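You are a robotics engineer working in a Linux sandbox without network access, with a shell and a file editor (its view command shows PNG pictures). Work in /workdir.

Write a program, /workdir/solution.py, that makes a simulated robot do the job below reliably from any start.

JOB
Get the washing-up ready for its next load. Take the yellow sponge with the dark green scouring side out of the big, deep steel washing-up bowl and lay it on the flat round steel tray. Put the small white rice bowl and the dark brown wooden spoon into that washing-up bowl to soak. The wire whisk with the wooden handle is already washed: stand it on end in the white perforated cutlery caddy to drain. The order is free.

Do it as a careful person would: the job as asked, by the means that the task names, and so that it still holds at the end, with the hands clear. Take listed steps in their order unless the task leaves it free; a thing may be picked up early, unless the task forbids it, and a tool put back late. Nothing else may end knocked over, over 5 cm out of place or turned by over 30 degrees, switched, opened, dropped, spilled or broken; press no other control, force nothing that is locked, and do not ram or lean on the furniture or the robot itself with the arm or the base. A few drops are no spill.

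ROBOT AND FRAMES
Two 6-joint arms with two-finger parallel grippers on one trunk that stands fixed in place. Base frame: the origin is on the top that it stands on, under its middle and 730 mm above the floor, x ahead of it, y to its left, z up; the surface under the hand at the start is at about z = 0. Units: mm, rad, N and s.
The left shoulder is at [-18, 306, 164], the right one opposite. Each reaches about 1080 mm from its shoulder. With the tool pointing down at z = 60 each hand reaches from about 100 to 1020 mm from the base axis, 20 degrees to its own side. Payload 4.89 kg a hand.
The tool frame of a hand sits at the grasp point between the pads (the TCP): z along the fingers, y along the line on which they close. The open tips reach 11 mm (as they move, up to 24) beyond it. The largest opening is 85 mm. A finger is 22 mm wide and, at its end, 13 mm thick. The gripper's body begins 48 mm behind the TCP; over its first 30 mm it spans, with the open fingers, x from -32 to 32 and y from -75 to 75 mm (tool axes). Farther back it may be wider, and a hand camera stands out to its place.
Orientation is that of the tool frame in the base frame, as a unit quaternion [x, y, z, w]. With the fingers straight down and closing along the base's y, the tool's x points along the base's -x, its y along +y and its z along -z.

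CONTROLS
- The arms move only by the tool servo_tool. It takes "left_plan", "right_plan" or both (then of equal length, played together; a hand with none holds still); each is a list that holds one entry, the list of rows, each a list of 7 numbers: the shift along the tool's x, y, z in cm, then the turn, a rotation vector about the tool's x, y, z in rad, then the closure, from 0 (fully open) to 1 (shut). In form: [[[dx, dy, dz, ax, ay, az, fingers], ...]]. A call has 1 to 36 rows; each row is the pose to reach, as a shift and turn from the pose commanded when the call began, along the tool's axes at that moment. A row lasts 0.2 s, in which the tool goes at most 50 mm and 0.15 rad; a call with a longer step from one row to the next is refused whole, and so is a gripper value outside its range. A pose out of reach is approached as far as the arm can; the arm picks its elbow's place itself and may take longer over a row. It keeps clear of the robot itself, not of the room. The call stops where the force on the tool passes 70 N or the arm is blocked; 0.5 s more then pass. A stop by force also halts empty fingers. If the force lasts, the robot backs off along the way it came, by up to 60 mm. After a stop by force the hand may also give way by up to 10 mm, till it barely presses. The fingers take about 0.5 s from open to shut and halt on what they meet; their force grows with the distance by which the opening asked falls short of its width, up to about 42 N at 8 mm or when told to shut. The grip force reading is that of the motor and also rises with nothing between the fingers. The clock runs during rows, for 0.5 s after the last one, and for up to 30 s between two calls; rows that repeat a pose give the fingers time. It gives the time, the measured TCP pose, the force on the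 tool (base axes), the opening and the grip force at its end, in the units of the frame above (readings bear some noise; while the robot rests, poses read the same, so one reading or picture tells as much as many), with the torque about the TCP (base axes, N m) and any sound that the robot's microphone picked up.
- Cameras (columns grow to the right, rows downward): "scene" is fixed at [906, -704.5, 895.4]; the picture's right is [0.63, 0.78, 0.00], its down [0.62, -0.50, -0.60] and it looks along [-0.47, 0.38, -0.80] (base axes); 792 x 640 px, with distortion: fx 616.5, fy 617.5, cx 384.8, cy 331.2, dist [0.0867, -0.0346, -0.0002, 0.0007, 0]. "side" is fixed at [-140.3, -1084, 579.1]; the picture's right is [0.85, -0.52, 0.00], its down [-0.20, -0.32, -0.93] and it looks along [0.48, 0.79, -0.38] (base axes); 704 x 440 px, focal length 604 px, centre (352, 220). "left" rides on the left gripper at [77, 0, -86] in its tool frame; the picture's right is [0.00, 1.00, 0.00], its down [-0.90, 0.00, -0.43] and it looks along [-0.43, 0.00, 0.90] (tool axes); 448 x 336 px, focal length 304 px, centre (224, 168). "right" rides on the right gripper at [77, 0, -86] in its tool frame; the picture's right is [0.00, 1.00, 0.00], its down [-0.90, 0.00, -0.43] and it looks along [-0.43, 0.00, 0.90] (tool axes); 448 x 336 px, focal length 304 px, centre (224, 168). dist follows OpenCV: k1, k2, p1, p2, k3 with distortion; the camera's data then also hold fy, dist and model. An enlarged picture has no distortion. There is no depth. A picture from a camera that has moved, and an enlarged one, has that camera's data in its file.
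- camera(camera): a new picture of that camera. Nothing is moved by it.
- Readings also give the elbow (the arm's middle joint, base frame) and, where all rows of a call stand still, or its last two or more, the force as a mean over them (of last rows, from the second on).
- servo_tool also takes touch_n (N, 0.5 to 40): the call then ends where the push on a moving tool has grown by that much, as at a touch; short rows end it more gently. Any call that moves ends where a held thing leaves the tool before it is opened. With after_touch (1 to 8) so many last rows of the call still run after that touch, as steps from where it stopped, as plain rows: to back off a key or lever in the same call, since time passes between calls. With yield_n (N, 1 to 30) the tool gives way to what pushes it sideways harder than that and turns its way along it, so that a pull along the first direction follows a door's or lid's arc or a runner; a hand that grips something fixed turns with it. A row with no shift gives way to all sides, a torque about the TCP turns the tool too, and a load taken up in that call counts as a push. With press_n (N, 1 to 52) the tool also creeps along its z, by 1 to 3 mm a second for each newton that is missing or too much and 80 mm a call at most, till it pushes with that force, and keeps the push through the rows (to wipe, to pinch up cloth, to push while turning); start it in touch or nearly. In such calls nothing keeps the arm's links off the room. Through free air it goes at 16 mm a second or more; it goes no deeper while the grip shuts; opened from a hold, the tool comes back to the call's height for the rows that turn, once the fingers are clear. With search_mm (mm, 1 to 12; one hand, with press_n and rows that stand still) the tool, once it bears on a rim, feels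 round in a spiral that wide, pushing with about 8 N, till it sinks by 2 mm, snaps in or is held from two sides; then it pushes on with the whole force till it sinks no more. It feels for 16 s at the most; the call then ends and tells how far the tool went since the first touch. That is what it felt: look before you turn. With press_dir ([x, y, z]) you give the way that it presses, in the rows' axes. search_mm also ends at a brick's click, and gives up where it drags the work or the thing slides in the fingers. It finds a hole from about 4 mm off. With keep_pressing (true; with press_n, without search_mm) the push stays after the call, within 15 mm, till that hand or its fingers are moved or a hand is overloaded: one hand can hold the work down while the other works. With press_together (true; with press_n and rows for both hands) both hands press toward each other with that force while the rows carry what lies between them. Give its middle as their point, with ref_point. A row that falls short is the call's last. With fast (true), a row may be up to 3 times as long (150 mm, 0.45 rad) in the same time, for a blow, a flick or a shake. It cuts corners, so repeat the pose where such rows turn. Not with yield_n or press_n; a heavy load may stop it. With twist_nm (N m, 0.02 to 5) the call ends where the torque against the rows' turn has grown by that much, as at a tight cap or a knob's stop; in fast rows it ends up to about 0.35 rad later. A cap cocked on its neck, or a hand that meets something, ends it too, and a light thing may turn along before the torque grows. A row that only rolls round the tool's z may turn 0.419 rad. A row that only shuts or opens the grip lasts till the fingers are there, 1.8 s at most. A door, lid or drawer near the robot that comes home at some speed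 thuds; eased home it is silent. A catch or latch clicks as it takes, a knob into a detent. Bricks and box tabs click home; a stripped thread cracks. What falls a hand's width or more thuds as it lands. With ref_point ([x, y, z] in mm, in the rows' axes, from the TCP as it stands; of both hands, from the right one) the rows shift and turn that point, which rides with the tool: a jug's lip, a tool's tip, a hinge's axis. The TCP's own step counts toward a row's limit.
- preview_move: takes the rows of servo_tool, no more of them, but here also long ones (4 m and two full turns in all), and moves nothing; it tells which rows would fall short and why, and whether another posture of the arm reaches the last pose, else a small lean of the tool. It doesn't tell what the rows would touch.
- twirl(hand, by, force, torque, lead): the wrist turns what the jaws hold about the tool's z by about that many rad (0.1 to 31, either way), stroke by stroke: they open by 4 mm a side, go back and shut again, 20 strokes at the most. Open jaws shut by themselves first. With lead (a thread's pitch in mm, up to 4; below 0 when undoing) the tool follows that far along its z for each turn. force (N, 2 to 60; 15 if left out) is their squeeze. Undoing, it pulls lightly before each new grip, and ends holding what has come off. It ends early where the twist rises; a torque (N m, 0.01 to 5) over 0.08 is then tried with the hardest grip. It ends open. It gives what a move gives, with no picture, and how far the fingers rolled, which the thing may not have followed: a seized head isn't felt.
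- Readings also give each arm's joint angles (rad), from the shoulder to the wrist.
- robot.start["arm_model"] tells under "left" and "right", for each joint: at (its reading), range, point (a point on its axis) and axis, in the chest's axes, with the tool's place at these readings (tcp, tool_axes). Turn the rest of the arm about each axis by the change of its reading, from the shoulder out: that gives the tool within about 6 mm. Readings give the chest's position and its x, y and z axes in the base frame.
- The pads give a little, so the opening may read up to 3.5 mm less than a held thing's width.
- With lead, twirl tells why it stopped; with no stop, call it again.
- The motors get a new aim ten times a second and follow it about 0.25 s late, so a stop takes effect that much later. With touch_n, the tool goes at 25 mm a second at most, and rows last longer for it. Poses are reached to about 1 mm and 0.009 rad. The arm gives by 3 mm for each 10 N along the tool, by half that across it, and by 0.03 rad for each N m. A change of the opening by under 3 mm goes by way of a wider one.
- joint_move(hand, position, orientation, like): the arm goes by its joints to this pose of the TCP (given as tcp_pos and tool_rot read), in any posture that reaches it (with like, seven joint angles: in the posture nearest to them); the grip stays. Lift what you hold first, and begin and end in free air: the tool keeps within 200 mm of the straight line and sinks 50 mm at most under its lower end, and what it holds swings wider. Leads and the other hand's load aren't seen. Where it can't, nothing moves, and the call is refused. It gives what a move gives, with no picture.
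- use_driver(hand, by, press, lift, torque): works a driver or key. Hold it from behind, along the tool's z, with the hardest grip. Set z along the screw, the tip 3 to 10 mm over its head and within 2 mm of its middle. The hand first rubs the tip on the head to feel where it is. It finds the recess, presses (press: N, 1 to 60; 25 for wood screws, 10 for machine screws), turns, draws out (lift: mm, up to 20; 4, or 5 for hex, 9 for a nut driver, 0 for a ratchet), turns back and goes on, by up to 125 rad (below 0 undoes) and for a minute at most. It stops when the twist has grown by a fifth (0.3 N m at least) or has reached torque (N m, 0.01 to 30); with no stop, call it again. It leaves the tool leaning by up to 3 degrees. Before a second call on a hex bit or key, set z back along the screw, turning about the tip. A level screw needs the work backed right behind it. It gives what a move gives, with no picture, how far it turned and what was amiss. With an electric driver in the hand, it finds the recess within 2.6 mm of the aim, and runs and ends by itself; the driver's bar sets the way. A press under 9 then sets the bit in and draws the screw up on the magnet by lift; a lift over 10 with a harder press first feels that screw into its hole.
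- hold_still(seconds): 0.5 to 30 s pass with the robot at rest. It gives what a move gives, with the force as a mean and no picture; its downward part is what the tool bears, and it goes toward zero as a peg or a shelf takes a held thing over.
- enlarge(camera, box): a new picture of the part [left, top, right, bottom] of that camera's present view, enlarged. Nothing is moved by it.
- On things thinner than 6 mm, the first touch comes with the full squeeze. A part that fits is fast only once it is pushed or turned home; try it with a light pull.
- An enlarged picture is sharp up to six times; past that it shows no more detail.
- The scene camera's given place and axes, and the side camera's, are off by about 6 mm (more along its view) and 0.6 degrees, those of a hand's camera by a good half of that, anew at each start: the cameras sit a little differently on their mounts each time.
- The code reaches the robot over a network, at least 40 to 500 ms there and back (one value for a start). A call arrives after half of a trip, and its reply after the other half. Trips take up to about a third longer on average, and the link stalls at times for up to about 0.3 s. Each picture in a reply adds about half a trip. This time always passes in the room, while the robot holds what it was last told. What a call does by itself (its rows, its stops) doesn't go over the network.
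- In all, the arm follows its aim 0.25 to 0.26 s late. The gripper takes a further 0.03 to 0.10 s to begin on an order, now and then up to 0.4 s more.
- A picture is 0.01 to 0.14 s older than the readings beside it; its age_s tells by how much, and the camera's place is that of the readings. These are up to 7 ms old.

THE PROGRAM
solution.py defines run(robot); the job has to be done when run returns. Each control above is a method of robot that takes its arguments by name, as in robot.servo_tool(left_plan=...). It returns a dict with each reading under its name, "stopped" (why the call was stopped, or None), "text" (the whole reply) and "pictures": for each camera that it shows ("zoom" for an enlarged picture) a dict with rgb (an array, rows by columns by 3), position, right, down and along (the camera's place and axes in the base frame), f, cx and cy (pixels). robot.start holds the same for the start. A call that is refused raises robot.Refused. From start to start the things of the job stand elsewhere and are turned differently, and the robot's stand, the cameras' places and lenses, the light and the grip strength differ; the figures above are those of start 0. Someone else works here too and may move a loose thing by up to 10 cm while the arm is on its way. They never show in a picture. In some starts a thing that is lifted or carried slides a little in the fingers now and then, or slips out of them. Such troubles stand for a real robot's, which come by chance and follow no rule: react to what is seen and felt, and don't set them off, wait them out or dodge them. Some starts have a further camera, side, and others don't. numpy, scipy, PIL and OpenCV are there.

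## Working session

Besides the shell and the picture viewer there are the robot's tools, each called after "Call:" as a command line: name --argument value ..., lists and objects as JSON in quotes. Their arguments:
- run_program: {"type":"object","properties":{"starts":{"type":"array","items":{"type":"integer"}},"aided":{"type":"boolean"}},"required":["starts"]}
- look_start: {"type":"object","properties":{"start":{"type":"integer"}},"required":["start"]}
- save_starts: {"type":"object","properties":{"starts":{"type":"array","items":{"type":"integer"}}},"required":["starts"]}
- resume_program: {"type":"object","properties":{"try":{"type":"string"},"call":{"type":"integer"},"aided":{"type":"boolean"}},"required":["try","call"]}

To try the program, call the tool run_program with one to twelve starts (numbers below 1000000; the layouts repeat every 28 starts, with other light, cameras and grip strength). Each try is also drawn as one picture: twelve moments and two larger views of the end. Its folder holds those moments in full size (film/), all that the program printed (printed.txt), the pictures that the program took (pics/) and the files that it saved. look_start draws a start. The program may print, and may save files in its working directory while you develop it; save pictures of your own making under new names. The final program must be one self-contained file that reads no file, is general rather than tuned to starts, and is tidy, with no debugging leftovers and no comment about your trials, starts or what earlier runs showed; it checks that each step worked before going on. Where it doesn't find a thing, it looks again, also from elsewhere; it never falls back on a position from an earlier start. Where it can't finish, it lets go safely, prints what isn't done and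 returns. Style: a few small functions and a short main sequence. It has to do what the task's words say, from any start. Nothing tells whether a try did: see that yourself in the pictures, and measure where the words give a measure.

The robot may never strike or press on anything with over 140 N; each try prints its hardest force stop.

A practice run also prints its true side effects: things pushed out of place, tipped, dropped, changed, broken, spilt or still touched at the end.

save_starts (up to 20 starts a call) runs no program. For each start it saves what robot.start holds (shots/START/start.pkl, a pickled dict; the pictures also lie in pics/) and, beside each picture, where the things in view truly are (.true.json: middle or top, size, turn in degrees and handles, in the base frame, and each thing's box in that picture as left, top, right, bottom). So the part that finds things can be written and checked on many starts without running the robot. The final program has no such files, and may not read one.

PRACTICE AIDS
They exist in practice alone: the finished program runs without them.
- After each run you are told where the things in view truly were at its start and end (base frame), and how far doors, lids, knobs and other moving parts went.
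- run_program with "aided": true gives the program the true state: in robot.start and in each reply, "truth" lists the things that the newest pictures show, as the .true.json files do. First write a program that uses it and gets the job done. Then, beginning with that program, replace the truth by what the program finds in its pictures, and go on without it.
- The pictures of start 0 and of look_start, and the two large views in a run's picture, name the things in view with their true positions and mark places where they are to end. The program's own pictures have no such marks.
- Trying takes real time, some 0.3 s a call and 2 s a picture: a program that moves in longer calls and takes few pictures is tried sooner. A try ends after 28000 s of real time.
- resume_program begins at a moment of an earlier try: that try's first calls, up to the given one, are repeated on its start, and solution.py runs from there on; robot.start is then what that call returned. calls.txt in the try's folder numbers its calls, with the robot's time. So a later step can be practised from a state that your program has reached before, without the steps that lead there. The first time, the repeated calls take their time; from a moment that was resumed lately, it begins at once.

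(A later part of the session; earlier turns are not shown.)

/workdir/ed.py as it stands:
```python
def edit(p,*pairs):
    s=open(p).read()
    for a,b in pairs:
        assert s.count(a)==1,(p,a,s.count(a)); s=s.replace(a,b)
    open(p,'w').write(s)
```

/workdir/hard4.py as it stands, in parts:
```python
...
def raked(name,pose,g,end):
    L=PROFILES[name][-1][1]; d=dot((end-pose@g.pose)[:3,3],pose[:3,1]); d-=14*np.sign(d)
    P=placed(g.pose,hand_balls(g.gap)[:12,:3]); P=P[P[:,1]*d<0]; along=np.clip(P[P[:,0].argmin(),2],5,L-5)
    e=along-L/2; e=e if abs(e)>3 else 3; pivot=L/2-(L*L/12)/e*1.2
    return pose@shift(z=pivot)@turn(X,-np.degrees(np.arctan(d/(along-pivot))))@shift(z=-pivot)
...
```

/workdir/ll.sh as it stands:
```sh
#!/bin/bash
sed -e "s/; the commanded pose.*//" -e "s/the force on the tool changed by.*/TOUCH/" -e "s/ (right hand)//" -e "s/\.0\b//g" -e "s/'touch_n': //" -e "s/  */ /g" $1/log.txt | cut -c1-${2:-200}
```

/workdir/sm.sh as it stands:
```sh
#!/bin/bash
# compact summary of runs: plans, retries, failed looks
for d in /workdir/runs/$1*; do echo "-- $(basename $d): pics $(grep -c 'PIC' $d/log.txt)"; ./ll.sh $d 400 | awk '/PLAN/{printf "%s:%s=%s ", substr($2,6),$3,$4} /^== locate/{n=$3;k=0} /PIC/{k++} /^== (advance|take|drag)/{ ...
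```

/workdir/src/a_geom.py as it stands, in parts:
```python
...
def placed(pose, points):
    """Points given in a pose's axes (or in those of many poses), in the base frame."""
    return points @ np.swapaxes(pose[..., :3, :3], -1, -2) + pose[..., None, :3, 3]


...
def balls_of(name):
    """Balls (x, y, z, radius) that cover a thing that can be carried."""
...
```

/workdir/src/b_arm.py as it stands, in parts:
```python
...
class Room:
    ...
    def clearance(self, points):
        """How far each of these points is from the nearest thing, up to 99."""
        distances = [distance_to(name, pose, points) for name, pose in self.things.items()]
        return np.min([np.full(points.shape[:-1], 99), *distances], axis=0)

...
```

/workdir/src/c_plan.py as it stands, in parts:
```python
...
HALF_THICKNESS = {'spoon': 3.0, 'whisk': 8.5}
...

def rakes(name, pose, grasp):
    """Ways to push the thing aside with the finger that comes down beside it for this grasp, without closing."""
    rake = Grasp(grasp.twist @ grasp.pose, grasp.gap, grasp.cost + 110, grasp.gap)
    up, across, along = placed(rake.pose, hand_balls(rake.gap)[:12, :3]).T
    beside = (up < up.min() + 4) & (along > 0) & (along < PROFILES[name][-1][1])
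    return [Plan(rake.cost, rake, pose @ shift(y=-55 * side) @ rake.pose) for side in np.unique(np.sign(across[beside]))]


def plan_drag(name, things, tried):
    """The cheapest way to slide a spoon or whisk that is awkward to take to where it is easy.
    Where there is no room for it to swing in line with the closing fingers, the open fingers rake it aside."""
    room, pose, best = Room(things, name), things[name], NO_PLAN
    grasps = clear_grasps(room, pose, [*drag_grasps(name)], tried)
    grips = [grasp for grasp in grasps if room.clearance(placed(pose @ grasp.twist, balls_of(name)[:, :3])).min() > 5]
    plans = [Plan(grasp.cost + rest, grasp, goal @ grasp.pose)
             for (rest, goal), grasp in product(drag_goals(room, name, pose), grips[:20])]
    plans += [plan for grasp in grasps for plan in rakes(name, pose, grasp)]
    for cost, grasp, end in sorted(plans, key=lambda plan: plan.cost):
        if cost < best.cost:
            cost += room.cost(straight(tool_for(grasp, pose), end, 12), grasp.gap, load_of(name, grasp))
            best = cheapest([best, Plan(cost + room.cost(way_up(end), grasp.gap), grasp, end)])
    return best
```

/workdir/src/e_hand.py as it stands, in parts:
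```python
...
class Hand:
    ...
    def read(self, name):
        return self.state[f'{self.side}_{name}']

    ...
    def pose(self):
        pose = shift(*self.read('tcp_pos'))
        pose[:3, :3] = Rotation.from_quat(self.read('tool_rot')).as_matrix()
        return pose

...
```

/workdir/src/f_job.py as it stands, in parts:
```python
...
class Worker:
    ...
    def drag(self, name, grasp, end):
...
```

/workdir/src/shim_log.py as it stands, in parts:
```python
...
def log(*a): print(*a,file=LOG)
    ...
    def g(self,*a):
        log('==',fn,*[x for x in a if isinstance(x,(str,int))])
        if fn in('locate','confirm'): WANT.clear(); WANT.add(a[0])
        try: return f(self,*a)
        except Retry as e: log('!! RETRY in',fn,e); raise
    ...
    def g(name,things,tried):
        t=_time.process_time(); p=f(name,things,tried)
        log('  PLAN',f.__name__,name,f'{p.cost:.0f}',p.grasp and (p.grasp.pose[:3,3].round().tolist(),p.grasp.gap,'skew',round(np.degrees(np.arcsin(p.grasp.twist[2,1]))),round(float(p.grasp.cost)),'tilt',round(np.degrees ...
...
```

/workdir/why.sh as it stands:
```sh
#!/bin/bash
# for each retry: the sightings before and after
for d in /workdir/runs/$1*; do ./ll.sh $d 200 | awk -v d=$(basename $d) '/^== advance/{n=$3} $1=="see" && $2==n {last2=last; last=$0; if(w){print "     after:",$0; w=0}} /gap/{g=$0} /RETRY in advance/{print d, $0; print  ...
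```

Call:
run_program --starts '[28,29,30,32,36,37,38,39,40,43,49,50]'

```text
start 28: the program ran to its end; ended at 300 s after 107 calls; force stops 0; side effects: none; picture: runs/038_start28/film.png
truly, at the start (base frame, mm): scouring sponge middle [645.0, -521.0, 41.0]; round steel tray top [585.0, -200.0, 3.0], turned -90.0 degrees; rice bowl middle [65.0, -146.0, 31.0], turned -167.0 degrees; steel washing bowl top [595.0, -527.0, 3.0], turned -90.0 degrees; wooden eating spoon middle [255.0, -431.0, 4.0], turned 45.0 degrees; wire egg whisk middle [388.0, -246.0, 9.0], turned -90.0 degrees; cutlery caddy top [302.0, -214.0, 2.0], turned 67.0 degrees; lid middle [595.0, 255.0, 282.0], turned 90.0 degrees; measuring jug middle [500.0, 120.0, 73.0], turned 60.0 degrees; olive oil bottle middle [595.0, 255.0, 144.0], turned 90.0 degrees; round steel tray middle [585.0, -200.0, 20.0], turned -90.0 degrees; mug middle [780.0, 82.0, 48.0], turned -90.0 degrees
truly, at the end (base frame, mm): scouring sponge middle [596.0, -207.0, 24.0]; round steel tray top [585.0, -200.0, 3.0], turned -90.0 degrees; rice bowl middle [614.0, -510.0, 35.0], turned 18.0 degrees; steel washing bowl top [595.0, -527.0, 3.0], turned -90.0 degrees; wooden eating spoon middle [564.0, -498.0, 8.0], turned 57.0 degrees; wire egg whisk middle [311.0, -219.0, 92.0], turned 0.0 degrees; cutlery caddy top [302.0, -214.0, 2.0], turned 67.0 degrees; spray bottle trigger middle [198.0, 442.0, 225.0], turned to -0.0 degrees (shut 0.0, open 20.0); cutlery caddy middle [304.0, -210.0, 54.0], turned 66.0 degrees; spray bottle middle [230.0, 460.0, 135.0], turned 30.0 degrees; lid middle [595.0, 255.0, 282.0], turned 90.0 degrees
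truly, parts that move: spray bottle trigger turns from 0 (shut) to 20 (open) degrees: -0 at the start, -0 to -0 on the way, -0 at the end
bowl: the bowl has moved
All done.

start 29: the program ran to its end; ended at 288 s after 100 calls; force stops 0; side effects: none; picture: runs/038_start29/film.png
truly, at the start (base frame, mm): scouring sponge middle [645.0, -421.0, 41.0]; round steel tray top [585.0, -100.0, 3.0], turned -90.0 degrees; rice bowl middle [130.0, -232.0, 31.0], turned -177.0 degrees; steel washing bowl top [595.0, -427.0, 3.0], turned -90.0 degrees; wooden eating spoon middle [253.0, -43.0, 4.0], turned -132.0 degrees; wire egg whisk middle [380.0, -129.0, 9.0], turned 90.0 degrees; cutlery caddy top [326.0, -461.0, 2.0], turned 69.0 degrees; plastic cup middle [400.0, -650.0, 56.0], turned -90.0 degrees; cutlery caddy middle [328.0, -456.0, 54.0], turned 68.0 degrees; steel washing bowl middle [595.0, -407.0, 69.0], turned -90.0 degrees; lid middle [595.0, 355.0, 282.0], turned 90.0 degrees; measuring jug middle [500.0, 220.0, 73.0], turned 60.0 degrees; round steel tray middle [585.0, -100.0, 20.0], turned -90.0 degrees; chopping board middle [515.0, -893.0, 160.0], turned 0.0 degrees; chopping board middle [525.0, -893.0, 160.0], turned 0.0 degrees
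truly, at the end (base frame, mm): scouring sponge middle [599.0, -104.0, 24.0]; round steel tray top [583.0, -100.0, 3.0], turned -90.0 degrees; rice bowl middle [583.0, -417.0, 35.0], turned -147.0 degrees; steel washing bowl top [595.0, -427.0, 3.0], turned -90.0 degrees; wooden eating spoon middle [617.0, -366.0, 8.0], turned 169.0 degrees; wire egg whisk middle [327.0, -468.0, 92.0], turned 42.0 degrees; cutlery caddy middle [333.0, -457.0, 54.0], turned 72.0 degrees; plastic cup middle [400.0, -650.0, 56.0], turned -90.0 degrees; lid middle [595.0, 355.0, 282.0], turned 90.0 degrees; steel washing bowl middle [595.0, -407.0, 69.0], turned -90.0 degrees; spray bottle middle [230.0, 560.0, 135.0], turned 30.0 degrees
All done.

start 30: the program ran to its end; ended at 278 s after 101 calls; force stops 0; side effects: none; picture: runs/038_start30/film.png
truly, at the start (base frame, mm): scouring sponge middle [645.0, -421.0, 41.0]; round steel tray top [585.0, -100.0, 3.0], turned -90.0 degrees; rice bowl middle [100.0, -242.0, 31.0], turned -72.0 degrees; steel washing bowl top [595.0, -427.0, 3.0], turned -90.0 degrees; wooden eating spoon middle [300.0, -130.0, 4.0], turned -90.0 degrees; wire egg whisk middle [366.0, -67.0, 9.0], turned 95.0 degrees; cutlery caddy top [365.0, -339.0, 2.0], turned 77.0 degrees; plastic cup middle [400.0, -650.0, 56.0], turned -90.0 degrees; chopping board middle [516.0, -893.0, 160.0], turned 0.0 degrees; chopping board middle [525.0, -893.0, 160.0], turned 0.0 degrees; steel washing bowl middle [595.0, -407.0, 69.0], turned -90.0 degrees; board stand middle [538.0, -888.0, 39.0], turned -90.0 degrees; cutlery caddy middle [366.0, -334.0, 54.0], turned 76.0 degrees
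truly, at the end (base frame, mm): scouring sponge middle [599.0, -106.0, 24.0]; round steel tray top [585.0, -100.0, 3.0], turned -90.0 degrees; rice bowl middle [602.0, -419.0, 35.0], turned -42.0 degrees; steel washing bowl top [595.0, -427.0, 3.0], turned -90.0 degrees; wooden eating spoon middle [584.0, -380.0, 8.0], turned -150.0 degrees; wire egg whisk middle [361.0, -346.0, 92.0], turned 56.0 degrees; cutlery caddy top [365.0, -339.0, 2.0], turned 77.0 degrees; cutlery caddy middle [366.0, -334.0, 54.0], turned 76.0 degrees; steel washing bowl middle [595.0, -407.0, 69.0], turned -90.0 degrees; plastic cup middle [400.0, -650.0, 56.0], turned -90.0 degrees
All done.

start 32: the program ran to its end; ended at 463 s after 139 calls; force stops 1, the hardest at 70 N; side effects: none; picture: runs/038_start32/film.png
truly, at the start (base frame, mm): scouring sponge middle [645.0, -471.0, 41.0]; round steel tray top [605.0, -99.0, 3.0], turned -1.0 degrees; rice bowl middle [76.0, -248.0, 31.0], turned 82.0 degrees; steel washing bowl top [595.0, -477.0, 3.0], turned -90.0 degrees; wooden eating spoon middle [199.0, -315.0, 4.0], turned 92.0 degrees; wire egg whisk middle [358.0, -190.0, 9.0], turned -82.0 degrees; cutlery caddy top [294.0, -438.0, 2.0], turned 123.0 degrees; plastic cup middle [400.0, -700.0, 56.0], turned -90.0 degrees; steel washing bowl middle [595.0, -457.0, 69.0], turned -90.0 degrees; cutlery caddy middle [291.0, -434.0, 54.0], turned 122.0 degrees; chopping board middle [515.0, -943.0, 160.0], turned 0.0 degrees; chopping board middle [525.0, -943.0, 160.0], turned 0.0 degrees; measuring jug middle [500.0, 170.0, 73.0], turned 60.0 degrees; round steel tray middle [605.0, -99.0, 20.0], turned -1.0 degrees
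truly, at the end (base frame, mm): scouring sponge middle [617.0, -97.0, 24.0]; round steel tray top [605.0, -99.0, 3.0], turned -1.0 degrees; rice bowl middle [609.0, -458.0, 35.0], turned 138.0 degrees; steel washing bowl top [595.0, -477.0, 3.0], turned -90.0 degrees; wooden eating spoon middle [571.0, -447.0, 8.0], turned 57.0 degrees; wire egg whisk middle [283.0, -440.0, 92.0], turned 77.0 degrees; cutlery caddy top [294.0, -438.0, 2.0], turned 123.0 degrees; cutlery caddy middle [291.0, -434.0, 54.0], turned 122.0 degrees; steel washing bowl middle [595.0, -457.0, 69.0], turned -90.0 degrees; plastic cup middle [400.0, -700.0, 56.0], turned -90.0 degrees
spoon: the fingers missed the spoon
spoon: the fingers missed the spoon
spoon: the fingers missed the spoon
All done.

start 36: the program ran to its end; ended at 320 s after 116 calls; force stops 0; side effects: none; picture: runs/038_start36/film.png
truly, at the start (base frame, mm): scouring sponge middle [645.0, -421.0, 41.0]; round steel tray top [712.0, -62.0, 3.0], turned 84.0 degrees; rice bowl middle [130.0, -239.0, 31.0], turned 119.0 degrees; steel washing bowl top [595.0, -427.0, 3.0], turned -90.0 degrees; wooden eating spoon middle [349.0, -57.0, 4.0], turned -89.0 degrees; wire egg whisk middle [476.0, -42.0, 9.0], turned -117.0 degrees; cutlery caddy top [343.0, -236.0, 2.0], turned -111.0 degrees; steel washing bowl middle [595.0, -407.0, 69.0], turned -90.0 degrees; lid middle [595.0, 355.0, 282.0], turned 90.0 degrees; measuring jug middle [500.0, 220.0, 73.0], turned 60.0 degrees; plastic cup middle [400.0, -650.0, 56.0], turned -90.0 degrees; cutlery caddy middle [341.0, -241.0, 54.0], turned -112.0 degrees
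truly, at the end (base frame, mm): scouring sponge middle [729.0, -72.0, 24.0]; round steel tray top [712.0, -62.0, 3.0], turned 85.0 degrees; rice bowl middle [591.0, -420.0, 35.0], turned 139.0 degrees; steel washing bowl top [595.0, -427.0, 3.0], turned -90.0 degrees; wooden eating spoon middle [601.0, -379.0, 8.0], turned 180.0 degrees; wire egg whisk middle [338.0, -245.0, 92.0], turned -134.0 degrees; cutlery caddy top [343.0, -236.0, 2.0], turned -111.0 degrees; spray bottle trigger middle [198.0, 542.0, 225.0], turned to -0.0 degrees (shut 0.0, open 20.0); cutlery caddy middle [341.0, -241.0, 54.0], turned -112.0 degrees; lid middle [595.0, 355.0, 282.0], turned 90.0 degrees; spray bottle middle [230.0, 560.0, 135.0], turned 30.0 degrees; steel washing bowl middle [595.0, -407.0, 69.0], turned -90.0 degrees
truly, parts that move: spray bottle trigger turns from 0 (shut) to 20 (open) degrees: -0 at the start, -0 to -0 on the way, -0 at the end
All done.

start 37: the program ran to its end; ended at 296 s after 113 calls; force stops 0; side effects: none; picture: runs/038_start37/film.png
truly, at the start (base frame, mm): scouring sponge middle [645.0, -421.0, 41.0]; round steel tray top [585.0, -100.0, 3.0], turned -90.0 degrees; rice bowl middle [144.0, -167.0, 31.0], turned -39.0 degrees; steel washing bowl top [595.0, -427.0, 3.0], turned -90.0 degrees; wooden eating spoon middle [300.0, -130.0, 4.0], turned -90.0 degrees; wire egg whisk middle [289.0, 24.0, 9.0], turned 179.0 degrees; cutlery caddy top [288.0, -349.0, 2.0], turned 105.0 degrees; round steel tray middle [585.0, -100.0, 20.0], turned -90.0 degrees; plastic cup middle [400.0, -650.0, 56.0], turned -90.0 degrees; steel washing bowl middle [595.0, -407.0, 69.0], turned -90.0 degrees; measuring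 jug middle [500.0, 220.0, 73.0], turned 60.0 degrees
truly, at the end (base frame, mm): scouring sponge middle [602.0, -101.0, 24.0]; round steel tray top [585.0, -100.0, 3.0], turned -90.0 degrees; rice bowl middle [601.0, -420.0, 35.0], turned 30.0 degrees; steel washing bowl top [595.0, -427.0, 3.0], turned -90.0 degrees; wooden eating spoon middle [586.0, -380.0, 8.0], turned -151.0 degrees; wire egg whisk middle [281.0, -348.0, 92.0], turned 144.0 degrees; cutlery caddy top [288.0, -349.0, 2.0], turned 105.0 degrees; spray bottle trigger middle [198.0, 542.0, 225.0], turned to -0.0 degrees (shut 0.0, open 20.0); cutlery caddy middle [287.0, -344.0, 54.0], turned 104.0 degrees; spray bottle middle [230.0, 560.0, 135.0], turned 30.0 degrees; steel washing bowl middle [595.0, -407.0, 69.0], turned -90.0 degrees; plastic cup middle [400.0, -650.0, 56.0], turned -90.0 degrees
truly, parts that move: spray bottle trigger turns from 0 (shut) to 20 (open) degrees: -0 at the start, -0 to -0 on the way, -0 at the end
whisk: the fingers missed the whisk
All done.

start 38: the program ran to its end; ended at 448 s after 171 calls; force stops 0; side effects: none; picture: runs/038_start38/film.png
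truly, at the start (base frame, mm): scouring sponge middle [645.0, -421.0, 41.0]; round steel tray top [585.0, -100.0, 3.0], turned -90.0 degrees; rice bowl middle [227.0, -324.0, 31.0], turned -178.0 degrees; steel washing bowl top [595.0, -427.0, 3.0], turned -90.0 degrees; wooden eating spoon middle [300.0, -130.0, 4.0], turned -90.0 degrees; wire egg whisk middle [395.0, -368.0, 9.0], turned -85.0 degrees; cutlery caddy top [308.0, -476.0, 2.0], turned 111.0 degrees; plastic cup middle [400.0, -650.0, 56.0], turned -90.0 degrees; steel washing bowl middle [595.0, -407.0, 69.0], turned -90.0 degrees; cutlery caddy middle [306.0, -471.0, 54.0], turned 110.0 degrees; round steel tray middle [585.0, -100.0, 20.0], turned -90.0 degrees; chopping board middle [515.0, -893.0, 160.0], turned 0.0 degrees; chopping board middle [525.0, -893.0, 160.0], turned 0.0 degrees
truly, at the end (base frame, mm): scouring sponge middle [598.0, -98.0, 24.0]; round steel tray top [585.0, -100.0, 3.0], turned -90.0 degrees; rice bowl middle [589.0, -420.0, 35.0], turned -123.0 degrees; steel washing bowl top [595.0, -426.0, 3.0], turned -90.0 degrees; wooden eating spoon middle [606.0, -362.0, 8.0], turned -173.0 degrees; wire egg whisk middle [306.0, -466.0, 92.0], turned -142.0 degrees; cutlery caddy top [308.0, -476.0, 2.0], turned 111.0 degrees; cutlery caddy middle [306.0, -471.0, 54.0], turned 110.0 degrees; plastic cup middle [400.0, -650.0, 56.0], turned -90.0 degrees; lid middle [595.0, 355.0, 282.0], turned 90.0 degrees; spray bottle middle [230.0, 560.0, 135.0], turned 30.0 degrees; steel washing bowl middle [595.0, -406.0, 69.0], turned -90.0 degrees
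spoon: the fingers missed the spoon
spoon: stopped in row 9 (right hand): the held thing left the tool; the commanded pose is now the measured one
All done.

start 39: the program ran to its end; ended at 310 s after 115 calls; force stops 0; side effects: none; picture: runs/038_start39/film.png
truly, at the start (base frame, mm): scouring sponge middle [595.0, -471.0, 41.0]; round steel tray top [535.0, -150.0, 3.0], turned -90.0 degrees; rice bowl middle [72.0, -158.0, 31.0], turned -113.0 degrees; steel washing bowl top [545.0, -477.0, 3.0], turned -90.0 degrees; wooden eating spoon middle [250.0, -180.0, 4.0], turned -90.0 degrees; wire egg whisk middle [298.0, -187.0, 9.0], turned -91.0 degrees; cutlery caddy top [299.0, -445.0, 2.0], turned 11.0 degrees; cutlery caddy middle [304.0, -444.0, 54.0], turned 10.0 degrees; steel washing bowl middle [545.0, -457.0, 69.0], turned -90.0 degrees; plastic cup middle [350.0, -700.0, 56.0], turned -90.0 degrees; lid middle [545.0, 305.0, 282.0], turned 90.0 degrees; measuring jug middle [450.0, 170.0, 73.0], turned 60.0 degrees; round steel tray middle [535.0, -150.0, 20.0], turned -90.0 degrees
truly, at the end (base frame, mm): scouring sponge middle [546.0, -149.0, 24.0]; round steel tray top [535.0, -150.0, 3.0], turned -90.0 degrees; rice bowl middle [536.0, -472.0, 35.0], turned -57.0 degrees; steel washing bowl top [545.0, -477.0, 3.0], turned -90.0 degrees; wooden eating spoon middle [551.0, -432.0, 8.0], turned 180.0 degrees; wire egg whisk middle [295.0, -456.0, 92.0], turned -120.0 degrees; cutlery caddy top [299.0, -445.0, 2.0], turned 11.0 degrees; cutlery caddy middle [304.0, -444.0, 54.0], turned 10.0 degrees; spray bottle trigger middle [148.0, 492.0, 225.0], turned to -0.0 degrees (shut 0.0, open 20.0); steel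 washing bowl middle [545.0, -457.0, 69.0], turned -90.0 degrees; lid middle [545.0, 305.0, 282.0], turned 90.0 degrees; plastic cup middle [350.0, -700.0, 56.0], turned -90.0 degrees; spray bottle middle [180.0, 510.0, 135.0], turned 30.0 degrees
truly, parts that move: spray bottle trigger turns from 0 (shut) to 20 (open) degrees: -0 at the start, -0 to -0 on the way, -0 at the end
All done.

start 40: the program ran to its end; ended at 366 s after 129 calls; force stops 0; side effects: none; picture: runs/038_start40/film.png
truly, at the start (base frame, mm): scouring sponge middle [645.0, -421.0, 41.0]; round steel tray top [585.0, -100.0, 3.0], turned -90.0 degrees; rice bowl middle [-24.0, -172.0, 31.0], turned 45.0 degrees; steel washing bowl top [595.0, -427.0, 3.0], turned -90.0 degrees; wooden eating spoon middle [300.0, -130.0, 4.0], turned -90.0 degrees; wire egg whisk middle [403.0, -67.0, 9.0], turned -85.0 degrees; cutlery caddy top [335.0, -294.0, 2.0], turned 178.0 degrees; steel washing bowl middle [595.0, -407.0, 69.0], turned -90.0 degrees; cutlery caddy middle [330.0, -294.0, 54.0], turned 177.0 degrees; plastic cup middle [400.0, -650.0, 56.0], turned -90.0 degrees; round steel tray middle [585.0, -100.0, 20.0], turned -90.0 degrees
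truly, at the end (base frame, mm): scouring sponge middle [599.0, -104.0, 24.0]; round steel tray top [582.0, -99.0, 3.0], turned -90.0 degrees; rice bowl middle [602.0, -415.0, 35.0], turned 125.0 degrees; steel washing bowl top [595.0, -427.0, 3.0], turned -90.0 degrees; wooden eating spoon middle [584.0, -380.0, 8.0], turned -150.0 degrees; wire egg whisk middle [337.0, -300.0, 92.0], turned 59.0 degrees; spray bottle trigger middle [198.0, 542.0, 225.0], turned to -0.0 degrees (shut 0.0, open 20.0); cutlery caddy middle [330.0, -294.0, 54.0], turned 177.0 degrees; lid middle [595.0, 355.0, 282.0], turned 90.0 degrees; spray bottle middle [230.0, 560.0, 135.0], turned 30.0 degrees; steel washing bowl middle [595.0, -407.0, 69.0], turned -90.0 degrees
truly, parts that move: spray bottle trigger turns from 0 (shut) to 20 (open) degrees: -0 at the start, -0 to -0 on the way, -0 at the end
spoon: the fingers missed the spoon
All done.

start 43: the program ran to its end; ended at 448 s after 153 calls; force stops 0; side effects: none; picture: runs/038_start43/film.png
truly, at the start (base frame, mm): scouring sponge middle [645.0, -471.0, 41.0]; round steel tray top [585.0, -150.0, 3.0], turned -90.0 degrees; rice bowl middle [159.0, -141.0, 31.0], turned -121.0 degrees; steel washing bowl top [595.0, -477.0, 3.0], turned -90.0 degrees; wooden eating spoon middle [313.0, -163.0, 4.0], turned 77.0 degrees; wire egg whisk middle [388.0, -196.0, 9.0], turned -90.0 degrees; plastic cup middle [400.0, -700.0, 56.0], turned -90.0 degrees; chopping board middle [516.0, -943.0, 160.0], turned 0.0 degrees; chopping board middle [525.0, -943.0, 160.0], turned 0.0 degrees; measuring jug middle [500.0, 170.0, 73.0], turned 60.0 degrees
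truly, at the end (base frame, mm): scouring sponge middle [600.0, -157.0, 24.0]; round steel tray top [585.0, -150.0, 3.0], turned -90.0 degrees; rice bowl middle [607.0, -453.0, 35.0], turned 159.0 degrees; steel washing bowl top [595.0, -477.0, 3.0], turned -90.0 degrees; wooden eating spoon middle [552.0, -477.0, 8.0], turned 110.0 degrees; wire egg whisk middle [314.0, -376.0, 92.0], turned -4.0 degrees; cutlery caddy top [319.0, -368.0, 2.0], turned -99.0 degrees; spray bottle trigger middle [198.0, 492.0, 225.0], turned to -0.0 degrees (shut 0.0, open 20.0); cutlery caddy middle [318.0, -373.0, 54.0], turned -100.0 degrees; spray bottle middle [230.0, 510.0, 135.0], turned 30.0 degrees; steel washing bowl middle [595.0, -457.0, 69.0], turned -90.0 degrees
truly, parts that move: spray bottle trigger turns from 0 (shut) to 20 (open) degrees: -0 at the start, -0 to -0 on the way, -0 at the end
spoon: stopped in row 14 (right hand): the held thing left the tool; the commanded pose is now the measured one
whisk: stopped in row 7 (right hand): the held thing left the tool; the commanded pose is now the measured one
All done.

start 49: the program ran to its end; ended at 333 s after 116 calls; force stops 0; side effects: none; picture: runs/038_start49/film.png
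truly, at the start (base frame, mm): scouring sponge middle [645.0, -421.0, 41.0]; round steel tray top [557.0, -66.0, 3.0], turned -91.0 degrees; rice bowl middle [173.0, -192.0, 31.0], turned -132.0 degrees; steel washing bowl top [595.0, -427.0, 3.0], turned -90.0 degrees; wooden eating spoon middle [333.0, -225.0, 4.0], turned -94.0 degrees; wire egg whisk middle [184.0, -52.0, 9.0], turned 178.0 degrees; cutlery caddy top [291.0, -496.0, 2.0], turned 141.0 degrees; plastic cup middle [400.0, -650.0, 56.0], turned -90.0 degrees; cutlery caddy middle [287.0, -493.0, 54.0], turned 140.0 degrees; steel washing bowl middle [595.0, -407.0, 69.0], turned -90.0 degrees; chopping board middle [515.0, -893.0, 160.0], turned 0.0 degrees; chopping board middle [525.0, -893.0, 160.0], turned 0.0 degrees; measuring jug middle [500.0, 220.0, 73.0], turned 60.0 degrees
truly, at the end (base frame, mm): scouring sponge middle [568.0, -62.0, 24.0]; round steel tray top [557.0, -66.0, 3.0], turned -91.0 degrees; rice bowl middle [604.0, -417.0, 35.0], turned -51.0 degrees; steel washing bowl top [595.0, -427.0, 3.0], turned -90.0 degrees; wooden eating spoon middle [579.0, -384.0, 8.0], turned -135.0 degrees; wire egg whisk middle [284.0, -501.0, 92.0], turned -131.0 degrees; cutlery caddy top [291.0, -496.0, 2.0], turned 141.0 degrees; cutlery caddy middle [287.0, -493.0, 54.0], turned 140.0 degrees; plastic cup middle [400.0, -650.0, 56.0], turned -90.0 degrees; steel washing bowl middle [595.0, -407.0, 69.0], turned -90.0 degrees
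All done.

start 50: the program ran to its end; ended at 405 s after 141 calls; force stops 0; side effects: none; picture: runs/038_start50/film.png
truly, at the start (base frame, mm): scouring sponge middle [645.0, -421.0, 41.0]; round steel tray top [585.0, -100.0, 3.0], turned -90.0 degrees; rice bowl middle [-5.0, -169.0, 31.0], turned 127.0 degrees; steel washing bowl top [595.0, -427.0, 3.0], turned -90.0 degrees; wooden eating spoon middle [229.0, -296.0, 4.0], turned -85.0 degrees; wire egg whisk middle [375.0, -120.0, 9.0], turned -71.0 degrees; cutlery caddy top [359.0, -324.0, 2.0], turned 122.0 degrees; steel washing bowl middle [595.0, -407.0, 69.0], turned -90.0 degrees; plastic cup middle [400.0, -650.0, 56.0], turned -90.0 degrees; round steel tray middle [585.0, -100.0, 20.0], turned -90.0 degrees; chopping board middle [525.0, -893.0, 160.0], turned 0.0 degrees; chopping board middle [515.0, -893.0, 160.0], turned 0.0 degrees; measuring jug middle [500.0, 220.0, 73.0], turned 60.0 degrees
truly, at the end (base frame, mm): scouring sponge middle [600.0, -104.0, 24.0]; round steel tray top [585.0, -100.0, 3.0], turned -90.0 degrees; rice bowl middle [611.0, -413.0, 35.0], turned -122.0 degrees; steel washing bowl top [595.0, -427.0, 3.0], turned -90.0 degrees; wooden eating spoon middle [575.0, -388.0, 8.0], turned -120.0 degrees; wire egg whisk middle [367.0, -332.0, 92.0], turned -139.0 degrees; cutlery caddy top [359.0, -324.0, 2.0], turned 122.0 degrees; spray bottle trigger middle [198.0, 542.0, 225.0], turned to -0.0 degrees (shut 0.0, open 20.0); cutlery caddy middle [356.0, -320.0, 54.0], turned 121.0 degrees; lid middle [595.0, 355.0, 282.0], turned 90.0 degrees; steel washing bowl middle [595.0, -407.0, 69.0], turned -90.0 degrees; spray bottle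 middle [230.0, 560.0, 135.0], turned 30.0 degrees; plastic cup middle [400.0, -650.0, 56.0], turned -90.0 degrees
truly, parts that move: spray bottle trigger turns from 0 (shut) to 20 (open) degrees: -0 at the start, -0 to -0 on the way, -0 at the end
bowl: the bowl has moved
whisk: stopped in row 8 (right hand): the held thing left the tool; the commanded pose is now the measured one
All done.
```

```bash
cd /workdir; cp -r src old/src9; ./sm.sh 038; ./ll.sh runs/038_start32 190 | sed -n '/advance spoon/,/advance bowl/p' | grep -v "see \(basin\|tray\|caddy\|whisk\)" | head -130
```

```text
-- 038_start28: pics 28
carry:sponge=15 carry:spoon=71 carry:bowl=44 !(the bowl has moved) carry:bowl=44 carry:whisk=79 
-- 038_start29: pics 25
carry:sponge=14 carry:spoon=50 carry:bowl=39 carry:whisk=96 
-- 038_start30: pics 25
carry:sponge=16 carry:spoon=45 carry:bowl=41 carry:whisk=43 
-- 038_start32: pics 34
carry:sponge=13 drag:spoon=58 !(the fingers missed the spoon) drag:spoon=57 !(the fingers missed the spoon) drag:spoon=54 !(the fingers missed the spoon) carry:spoon=87 carry:bowl=46 carry:whisk=40 
-- 038_start36: pics 28
carry:sponge=17 carry:spoon=44 carry:bowl=42 drag:whisk=16 carry:whisk=71 
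-- 038_start37: pics 28
carry:sponge=15 carry:spoon=45 carry:bowl=45 carry:whisk=72 !(the fingers missed the whisk) carry:whisk=40 
-- 038_start38: pics 43
carry:sponge=15 carry:spoon=45 !(the fingers missed the spoon) carry:spoon=45 !(stopped in row 9: the held thing left the too) drag:spoon=84 [spoon looks 6] carry:spoon=47 carry:bowl=37 drag:whisk=62 carry:whisk=65 
-- 038_start39: pics 28
carry:sponge=13 carry:spoon=47 carry:bowl=48 drag:whisk=20 carry:whisk=110 
-- 038_start40: pics 31
carry:sponge=16 carry:spoon=45 !(the fingers missed the spoon) carry:spoon=44 carry:bowl=45 drag:whisk=29 carry:whisk=36 
-- 038_start43: pics 38
carry:sponge=15 carry:spoon=52 !(stopped in row 14: the held thing left the to) carry:bowl=39 drag:whisk=30 carry:whisk=61 !(stopped in row 7: the held thing left the too) drag:whisk=20 [whisk looks 3] carry:whisk=42 
-- 038_start49: pics 28
carry:sponge=13 carry:spoon=46 carry:bowl=43 drag:whisk=10 carry:whisk=48 
-- 038_start50: pics 35
carry:sponge=16 carry:spoon=63 carry:bowl=43 !(the bowl has moved) carry:bowl=47 carry:whisk=89 !(stopped in row 8: the held thing left the too) drag:whisk=15 carry:whisk=46 
== advance spoon
== locate basin
 112.9 14 [561.2, -465.3, 338.4] F [-0.6, -0.2, 0.5] gap 85.2 0 
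 PIC 12 [ 592. -460. 449.] mount [-1 3 0]
== locate spoon
 122.8 33 [229.7, -314.8, 212.5] F [-0.3, 0.3, -0.1] gap 85.2 0 
 PIC 13 [ 196. -320. 323.] mount [-1 3 1]
 see bowl 2.3 [74, -248, 0] yaw 0
 see spoon 14.7 [196, -317, 3] yaw 92
 PLAN plan_drag spoon 58 ([20, 0, 73], 41, 'skew', -38, 40, 'tilt', 36, [243, -311, 23]) 21.2s
== drag spoon
 152 26 [203.4, -341.1, 192.7] F [0.9, -1.3, 0.3] gap 40.9 0 
 157.4 23 {4} [202.1, -342.6, 77.6] F [0.1, -0.4, -0.8] gap 40.9 0.1 
== confirm spoon
 PIC 14 [ 266. -251. 102.] mount [-1 3 1]
 see spoon 25.2 [199, -316, 3] yaw 93
 160.8 10 {4} [205.6, -340.7, 33.1] F [0.6, -1.1, 0.3] gap 40.9 0.1 
 163.4 14 {3} [205.2, -340.9, 24.4] F [-0.6, 0.5, 1.1] gap 40.9 0.1 stopped in row 9: TOUCH
 164.6 2 [205.4, -340.6, 27.1] F [-0.1, 0.5, -0.3] gap 40.9 0 
 166.4 3 [205.7, -339.7, 30.3] F [-1.9, 1.9, 13.8] gap 0 14.8 
!! RETRY in drag the fingers missed the spoon
!! RETRY in advance the fingers missed the spoon
== recover
 168.6 3 [205.8, -339.7, 30.5] F [0.6, -0.2, 0.3] gap 41.4 0.1 
 171.4 10 [205.4, -341.3, 188.7] F [-0.3, 0, 0.1] gap 41.4 0.1 
== advance spoon
== locate basin
 176.1 17 [562.2, -463.7, 339.2] F [-0.2, 0.1, 0.9] gap 85.2 0 
 PIC 15 [ 593. -459. 450.] mount [-1 3 0]
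== locate spoon
 185.6 33 [231.3, -312.1, 212.6] F [-0.2, -0.2, 1.1] gap 85.2 0 
 PIC 16 [ 199. -318. 324.] mount [-1 3 1]
 see bowl 2.5 [74, -248, 0] yaw 0
 see spoon 12.6 [205, -318, 3] yaw 89
 PLAN plan_drag spoon 57 ([20, 0, 91], 41, 'skew', -38, 39, 'tilt', 36, [253, -296, 23]) 17.5s
== drag spoon
 208 10 [210, -324.3, 192.1] F [0.1, -1.4, -0.1] gap 41.2 0 
 213.4 23 {4} [211.2, -325.4, 77.8] F [0, -0.6, -1.5] gap 41.2 0.1 
== confirm spoon
 PIC 17 [ 203. -335. 193.] mount [-1 3 1]
 see spoon 36.1 [205, -319, 3] yaw 89
 216.8 10 {4} [210.7, -325.5, 32.4] F [0.6, 0.4, -0.6] gap 41.2 0.1 
 219.3 13 {3} [210.6, -325.6, 24.7] F [1.3, 0.6, -0.4] gap 41.2 0 stopped in row 9: TOUCH
 220.5 2 [210.6, -325.9, 26.5] F [0.2, -0.4, -0.3] gap 41.2 0 
 222 3 [210.6, -325, 30.7] F [-0.1, 0.5, 0.4] gap 0.3 14.7 stopped in row 2: the force on the tool passed its limit at 70 N (the reading 
!! RETRY in drag the fingers missed the spoon
!! RETRY in advance the fingers missed the spoon
== recover
 223.8 3 [210.8, -324.5, 30.8] F [-0.5, -1, -0.8] gap 41.4 0.1 
 226.6 10 [210.1, -324.7, 191.8] F [-0.1, 0, 0.6] gap 41.4 0 
== advance spoon
== locate basin
 230.9 16 [617.6, -432.1, 339.9] F [-0.4, -1, 0.1] gap 85.6 0.1 
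 PIC 18 [ 595. -457. 451.] mount [-1 3 0]
== locate spoon
 236.5 16 [215.7, -286.6, 213.2] F [0.7, 0, -0.1] gap 85.6 0 
 PIC 19 [ 203. -318. 324.] mount [-1 3 0]
 see bowl 1.9 [76, -248, 0] yaw 0
 see spoon 14.3 [209, -320, 3] yaw 85
 PLAN plan_drag spoon 54 ([21, 0, 123], 40, 'skew', -38, 38, 'tilt', 18, [243, -248, 24]) 17.9s
== drag spoon
 261.5 18 [214.1, -291.6, 203.5] F [-0.4, 0.3, -1.1] gap 40.3 0.1 
 265.9 18 [214.6, -294.9, 193.6] F [1.1, -0.8, 0.1] gap 40.3 0 
 271.2 23 {4} [214.3, -295.7, 79] F [0.6, 0.1, -0.7] gap 40.3 0.1 
== confirm spoon
 PIC 20 [ 281. -223. 137.] mount [-1 3 0]
 see spoon 7.4 [212, -320, 3] yaw 86
 274.9 10 {4} [216.9, -294.3, 33.2] F [0.9, -0.3, -0.3] gap 40.3 0.1 
 277.5 13 {3} [216.5, -294.5, 24.8] F [-1.8, 0.8, 0.4] gap 40.3 0.1 stopped in row 9: TOUCH
 278.7 2 [216.2, -294.5, 27.3] F [0.7, -0.3, 0.8] gap 40.3 0 
 280.2 3 [217.5, -293.6, 31.1] F [1.4, 0.6, 1.2] gap 0.1 19 stopped in row 2: the held thing left the tool
!! RETRY in drag the fingers missed the spoon
!! RETRY in advance the fingers missed the spoon
== recover
 281.9 3 [217.4, -293.7, 31.1] F [0.7, -0.1, 0.3] gap 40 0 
 284.7 10 [217.4, -293.7, 193.1] F [0.5, -0.2, -0.5] gap 40 0 
== advance spoon
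== locate basin
 288.9 15 [560.2, -463.9, 337.9] F [-0.6, 0.3, 0.2] gap 84.7 0.2 
 PIC 21 [ 591. -458. 448.] mount [-1 3 0]
== locate spoon
 297.3 30 [245.1, -324.7, 210.4] F [0.2, -0.1, -0.5] gap 84.7 0.1 
 PIC 22 [ 211. -319. 321.] mount [-1 3 1]
 see bowl 1.4 [76, -248, 0] yaw 0
 see spoon 12.9 [217, -320, 3] yaw 79
 PLAN plan_carry spoon 87 ([22, 0, 142], 28, 'skew', 0, 35, 'tilt', 24, [590, -412, 56]) 1.2s
== take spoon
 305.2 18 [225.3, -276.1, 193.9] F [0.7, 0.1, -0.5] gap 27.8 0.1 
 310.6 23 {4} [225.3, -275.1, 79.9] F [0.1, -0.1, 0.5] gap 27.8 0.1 
== confirm spoon
 PIC 23 [ 218. -310. 190.] mount [-1 3 1]
 see spoon 11.8 [217, -322, 3] yaw 79
 314.1 10 {4} [225.6, -277.5, 34.3] F [0.5, 0.4, -0.6] gap 27.8 0.1 
 316.6 13 {3} [225.8, -277.1, 26.3] F [-0.5, 0.2, 0.3] gap 27.8 0.1 stopped in row 9: TOUCH
 317.8 2 [226.4, -278, 27.1] F [0.6, 0.4, 0.4] gap 27.8 0.1 
 319.6 3 [226.4, -278, 27] F [-1.9, -0.4, 0.2] gap 10.2 24.6 
== confirm spoon
 PIC 24 [ 218. -313. 137.] mount [-1 3 1]
 see spoon 13.7 [217, -322, 3] yaw 80
 323.1 10 [226.2, -278.8, 205.9] F [0.5, -0.1, -0.2] gap 10.2 25.3 
== put
 326.9 15 [590.5, -412.9, 223.6] F [0.1, -0.7, -0.1] gap 10.2 24.5 
 333.1 27 {4} [589.7, -412.1, 90] F [-0.7, -0.8, 0.3] gap 10.2 24.8 
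 335.2 5 {4} [590, -412.5, 71.4] F [0.9, -3, 0] gap 10.2 24.4 stopped in row 5: TOUCH
 336.8 3 [590.2, -411.7, 71.7] F [0.8, -0.3, -0.7] gap 27.7 0 
 338 2 [590.2, -411.7, 71.7] F [0.3, -1.4, -0.1] gap 27.7 0.1 
 340.4 8 [589, -412.2, 194.1] F [0.7, 0.4, -0.7] gap 27.7 0.1 
== locate spoon
 342.8 6 [583.4, -415.1, 215.5] F [-0.8, 1.2, 0] gap 85.1 0.1 
 PIC 25 [ 571. -446. 326.] mount [-1 3 0]
 see spoon 3.5 [567, -449, 3] yaw 58
== advance bowl
```

```bash
cd /workdir; python3 - <<'E'
import glob,re,collections
for f in sorted(glob.glob('runs/02[7-9]*/log.txt')+glob.glob('runs/03*/log.txt')):
    T=open(f).read()
    for m in re.finditer(r"PLAN plan_drag (\w+) (\d+) \(\[(.*?)\], (\d+), 'skew', (-?\d+), (\d+), 'tilt', (\d+).*\n== drag((?:.|\n)*?)== recover",T):
        b=m.group(8); g=re.findall(r'gap ([\d.]+) ([\d.]+)',b)
        r=re.search(r'RETRY in drag (.*)',b)
        print(f.split('/')[1],m.group(1),'along',m.group(3).split(',')[2],'gap',m.group(4),'skew',m.group(5),'tilt',m.group(7),g[-1] if g else '',r.group(1)[:30] if r else 'ok')
E
```

```text
029_start12 whisk along  54.0 gap 41 skew -20 tilt 0 ('17.5', '34.1') ok
029_start2 spoon along  33.0 gap 24 skew 0 tilt 0 ('9.9', '19.7') ok
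029_start33 whisk along  122.0 gap 39 skew 20 tilt 18 ('6.4', '24.3') ok
029_start4 spoon along  63.0 gap 43 skew -38 tilt 36 ('0.0', '26.1') the fingers missed the spoon
029_start4 whisk along  75.0 gap 30 skew 0 tilt 0 ('15.7', '34.2') ok
029_start4 spoon along  185.0 gap 40 skew 0 tilt 18 ('29.0', '34.2') ok
029_start45 spoon along  66.0 gap 43 skew -38 tilt 36 ('0.0', '23.7') the fingers missed the spoon
029_start45 spoon along  44.0 gap 23 skew 0 tilt 36 ('10.0', '28.8') ok
031_start2 whisk along  12.0 gap 68 skew 0 tilt 0 ('68.1', '0.0') ok
031_start2 whisk along  10.0 gap 68 skew 0 tilt 18 ('68.6', '0.1') ok
031_start2 whisk along  12.0 gap 68 skew 0 tilt 0 ('68.2', '1.0') ok
031_start2 whisk along  10.0 gap 68 skew 0 tilt 18 ('68.5', '0.0') ok
031_start2 whisk along  31.0 gap 71 skew 0 tilt 18 ('71.2', '0.0') ok
031_start2 whisk along  12.0 gap 30 skew 0 tilt 0 ('17.9', '19.4') ok
033_start2 whisk along  -0.0 gap 28 skew 0 tilt 18 ('0.1', '15.5') ok
034_start2 whisk along  5.0 gap 37 skew 0 tilt 18 ('37.1', '0.1') ok
034_start2 whisk along  10.0 gap 28 skew 0 tilt 0 ('17.8', '19.9') ok
035_start45 spoon along  36.0 gap 22 skew 0 tilt 36 ('9.8', '28.9') ok
038_start32 spoon along  73.0 gap 41 skew -38 tilt 36 ('0.0', '14.8') the fingers missed the spoon
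038_start32 spoon along  91.0 gap 41 skew -38 tilt 36 ('0.3', '14.7') the fingers missed the spoon
038_start32 spoon along  123.0 gap 40 skew -38 tilt 18 ('0.1', '19.0') the fingers missed the spoon
038_start36 whisk along  64.0 gap 29 skew 0 tilt 0 ('17.9', '41.7') ok
038_start38 spoon along  136.0 gap 29 skew 20 tilt 0 ('10.1', '33.8') ok
038_start38 whisk along  5.0 gap 28 skew 0 tilt 18 ('17.6', '34.0') ok
038_start39 whisk along  64.0 gap 29 skew 0 tilt 0 ('16.9', '42.9') ok
038_start40 whisk along  28.0 gap 30 skew 0 tilt 0 ('17.4', '21.9') ok
038_start43 whisk along  100.0 gap 21 skew 0 tilt 0 ('7.9', '24.0') ok
038_start43 whisk along  64.0 gap 29 skew 0 tilt 0 ('16.8', '23.8') ok
038_start49 whisk along  64.0 gap 29 skew 0 tilt 0 ('17.3', '32.6') ok
038_start50 whisk along  64.0 gap 29 skew 0 tilt 0 ('17.3', '40.4') ok
```

```bash
cd /workdir; export OMP_NUM_THREADS=1 OPENBLAS_NUM_THREADS=1
python3 - <<'E'
from ed import edit
edit('src/c_plan.py',
('''def rakes(name, pose, grasp):''','''def can_close(room, name, pose, grasp):
    """Whether the thing has room to swing in line with the closing fingers, and no raised corner would ride over it."""
    rides_over = grasp.twist[1, 1] < 0.99 and 22 * abs(grasp.pose[2, 2]) > HALF_THICKNESS[name]
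    return not rides_over and room.clearance(placed(pose @ grasp.twist, balls_of(name)[:, :3])).min() > 5


def rakes(name, pose, grasp):'''),
('''    """The cheapest way to slide a spoon or whisk that is awkward to take to where it is easy.
    Where there is no room for it to swing in line with the closing fingers, the open fingers rake it aside."""''',
'''    """The cheapest way to slide a spoon or whisk that is awkward to take to where it is easy, gripped or raked."""'''),
('''if room.clearance(placed(pose @ grasp.twist, balls_of(name)[:, :3])).min() > 5]
    plans''','''if can_close(room, name, pose, grasp)]
    plans'''))
E
./why.sh 038 | cut -c1-160; tail -12 plantest.py
```

```text
038_start28 !! RETRY in advance the bowl has moved
     before:  see bowl 3.9 [68, -146, 0] yaw 0 |  see bowl 0.9 [10, -170, 0] yaw 0
       184.9 18 {4} [130.1, -147, 113.2] F [-1, -0.5, 0.8] gap 36.3 0 
     after:  see bowl 1.5 [8, -170, 0] yaw 0
038_start32 !! RETRY in advance the fingers missed the spoon
     before:  see spoon 14.7 [196, -317, 3] yaw 92 |  see spoon 25.2 [199, -316, 3] yaw 93
       166.4 3 [205.7, -339.7, 30.3] F [-1.9, 1.9, 13.8] gap 0 14.8 
     after:  see spoon 12.6 [205, -318, 3] yaw 89
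038_start32 !! RETRY in advance the fingers missed the spoon
     before:  see spoon 12.6 [205, -318, 3] yaw 89 |  see spoon 36.1 [205, -319, 3] yaw 89
       222 3 [210.6, -325, 30.7] F [-0.1, 0.5, 0.4] gap 0.3 14.7 stopped in row 2: the force on the tool passed its limit at 70 N (the reading 
     after:  see spoon 14.3 [209, -320, 3] yaw 85
038_start32 !! RETRY in advance the fingers missed the spoon
     before:  see spoon 14.3 [209, -320, 3] yaw 85 |  see spoon 7.4 [212, -320, 3] yaw 86
       280.2 3 [217.5, -293.6, 31.1] F [1.4, 0.6, 1.2] gap 0.1 19 stopped in row 2: the held thing left the tool
     after:  see spoon 12.9 [217, -320, 3] yaw 79
038_start37 !! RETRY in advance the fingers missed the whisk
     before:  see whisk 38.6 [335, 22, 8] yaw 179 |  see whisk 14 [340, 22, 8] yaw 179
       233.7 3 [272, 24, 26.5] F [0.1, -0.8, 0.6] gap 0 25.2 
     after:  see whisk 39.2 [298, -64, 8] yaw -169
038_start38 !! RETRY in advance the fingers missed the spoon
     before:  see spoon 5.3 [300, -126, 3] yaw -90 |  see spoon 6.6 [299, -128, 3] yaw -90
       124.1 3 [298.7, -125.9, 24.7] F [0.4, 0, 0.3] gap 0 27.4 
     after:  see spoon 5.3 [332, -168, 3] yaw -88
038_start38 !! RETRY in advance stopped in row 9: the held thing left the tool
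     before:  see spoon 6.7 [332, -168, 3] yaw -89 |  see spoon 9.5 [333, -169, 3] yaw -89
       162.2 13 [501.4, -277.6, 225] F [-0.1, 1.1, 0.2] gap 0 25.5 stopped in row 9: the held thing left the tool
     after:  see spoon 0 
038_start40 !! RETRY in advance the fingers missed the spoon
     before:  see spoon 10.7 [301, -126, 3] yaw -90 |  see spoon 6.6 [301, -128, 3] yaw -90
       134.4 3 [301.2, -126.4, 25.5] F [-0.1, 1, 0.1] gap 0 18.1 
     after:  see spoon 9.2 [248, -66, 3] yaw -90
038_start43 !! RETRY in advance stopped in row 14: the held thing left the tool
     before:  see spoon 9.9 [312, -167, 3] yaw 77 |  see spoon 22.7 [312, -167, 3] yaw 77
       158.3 29 {4} [563.3, -441.2, 172.3] F [0.8, -0.8, -0.7] gap 0 20.1 stopped in row 14: the held thing left the tool
     after:  see spoon 4 [555, -482, 3] yaw 111
038_start43 !! RETRY in advance stopped in row 7: the held thing left the tool
     before:  see whisk 14.6 [335, -54, 9] yaw 90 |  see whisk 16.3 [333, -55, 9] yaw -88
       321.3 21 [315, -165.2, 232.7] F [-0.6, -0.5, 0] gap 0.2 19.9 stopped in row 7: the held thing left the tool
     after:  see whisk 0 
038_start50 !! RETRY in advance the bowl has moved
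     before:  see bowl 3.8 [0, -168, 0] yaw 0 |  see bowl 0.9 [42, -184, 0] yaw 0
       194.8 17 {4} [62.5, -168.4, 113.4] F [-0.4, 0.4, -0.8] gap 35.5 0.1 
     after:  see bowl 1.5 [80, -198, 0] yaw 0
038_start50 !! RETRY in advance stopped in row 8: the held thing left the tool
     before:  see whisk 21.3 [362, -76, 8] yaw -71 |  see whisk 21.2 [363, -73, 9] yaw -71
       299.8 10 [382.1, -135.5, 144.7] F [0.2, -0.4, -0.2] gap 0.1 31.4 stopped in row 8: the held thing left the tool
     after:  see whisk 65.7 [352, -93, 8] yaw -69
        out.append(pre+f"{name[:3]} c{cost:.0f} g{g.cost:.0f} t{np.degrees(np.arccos(-tool[2,2])):.0f} f{f:.0f}|f{o.margins(pl,gap,NO_LOAD).min():.0f} r{r} {time.time()-t0:.0f}s{cl}")
        t[name]=pl@np.linalg.inv(g.pose)
        if name=='sponge': t[name]=shift(*t['tray'][:2,3],19)@turn(X,-90)
        if name=='spoon':
            m=placed(t[name],np.array([[0,0,100.]]))[0]; u=unit(t[name][:3,2]*(1,1,0)); t[name]=frame(np.r_[m[:2],6]-100*u,Z,u)
    return out
LIMIT=140
def one(s): return f'{s} '+' ; '.join(test(things_of(truth(s)),truth(s)))
if __name__=='__main__':
    from multiprocessing import Pool
    with Pool(2) as p:
        for l in p.imap(one,map(int,sys.argv[1:]) if sys.argv[1:] else range(28)): print(l,flush=True)
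```

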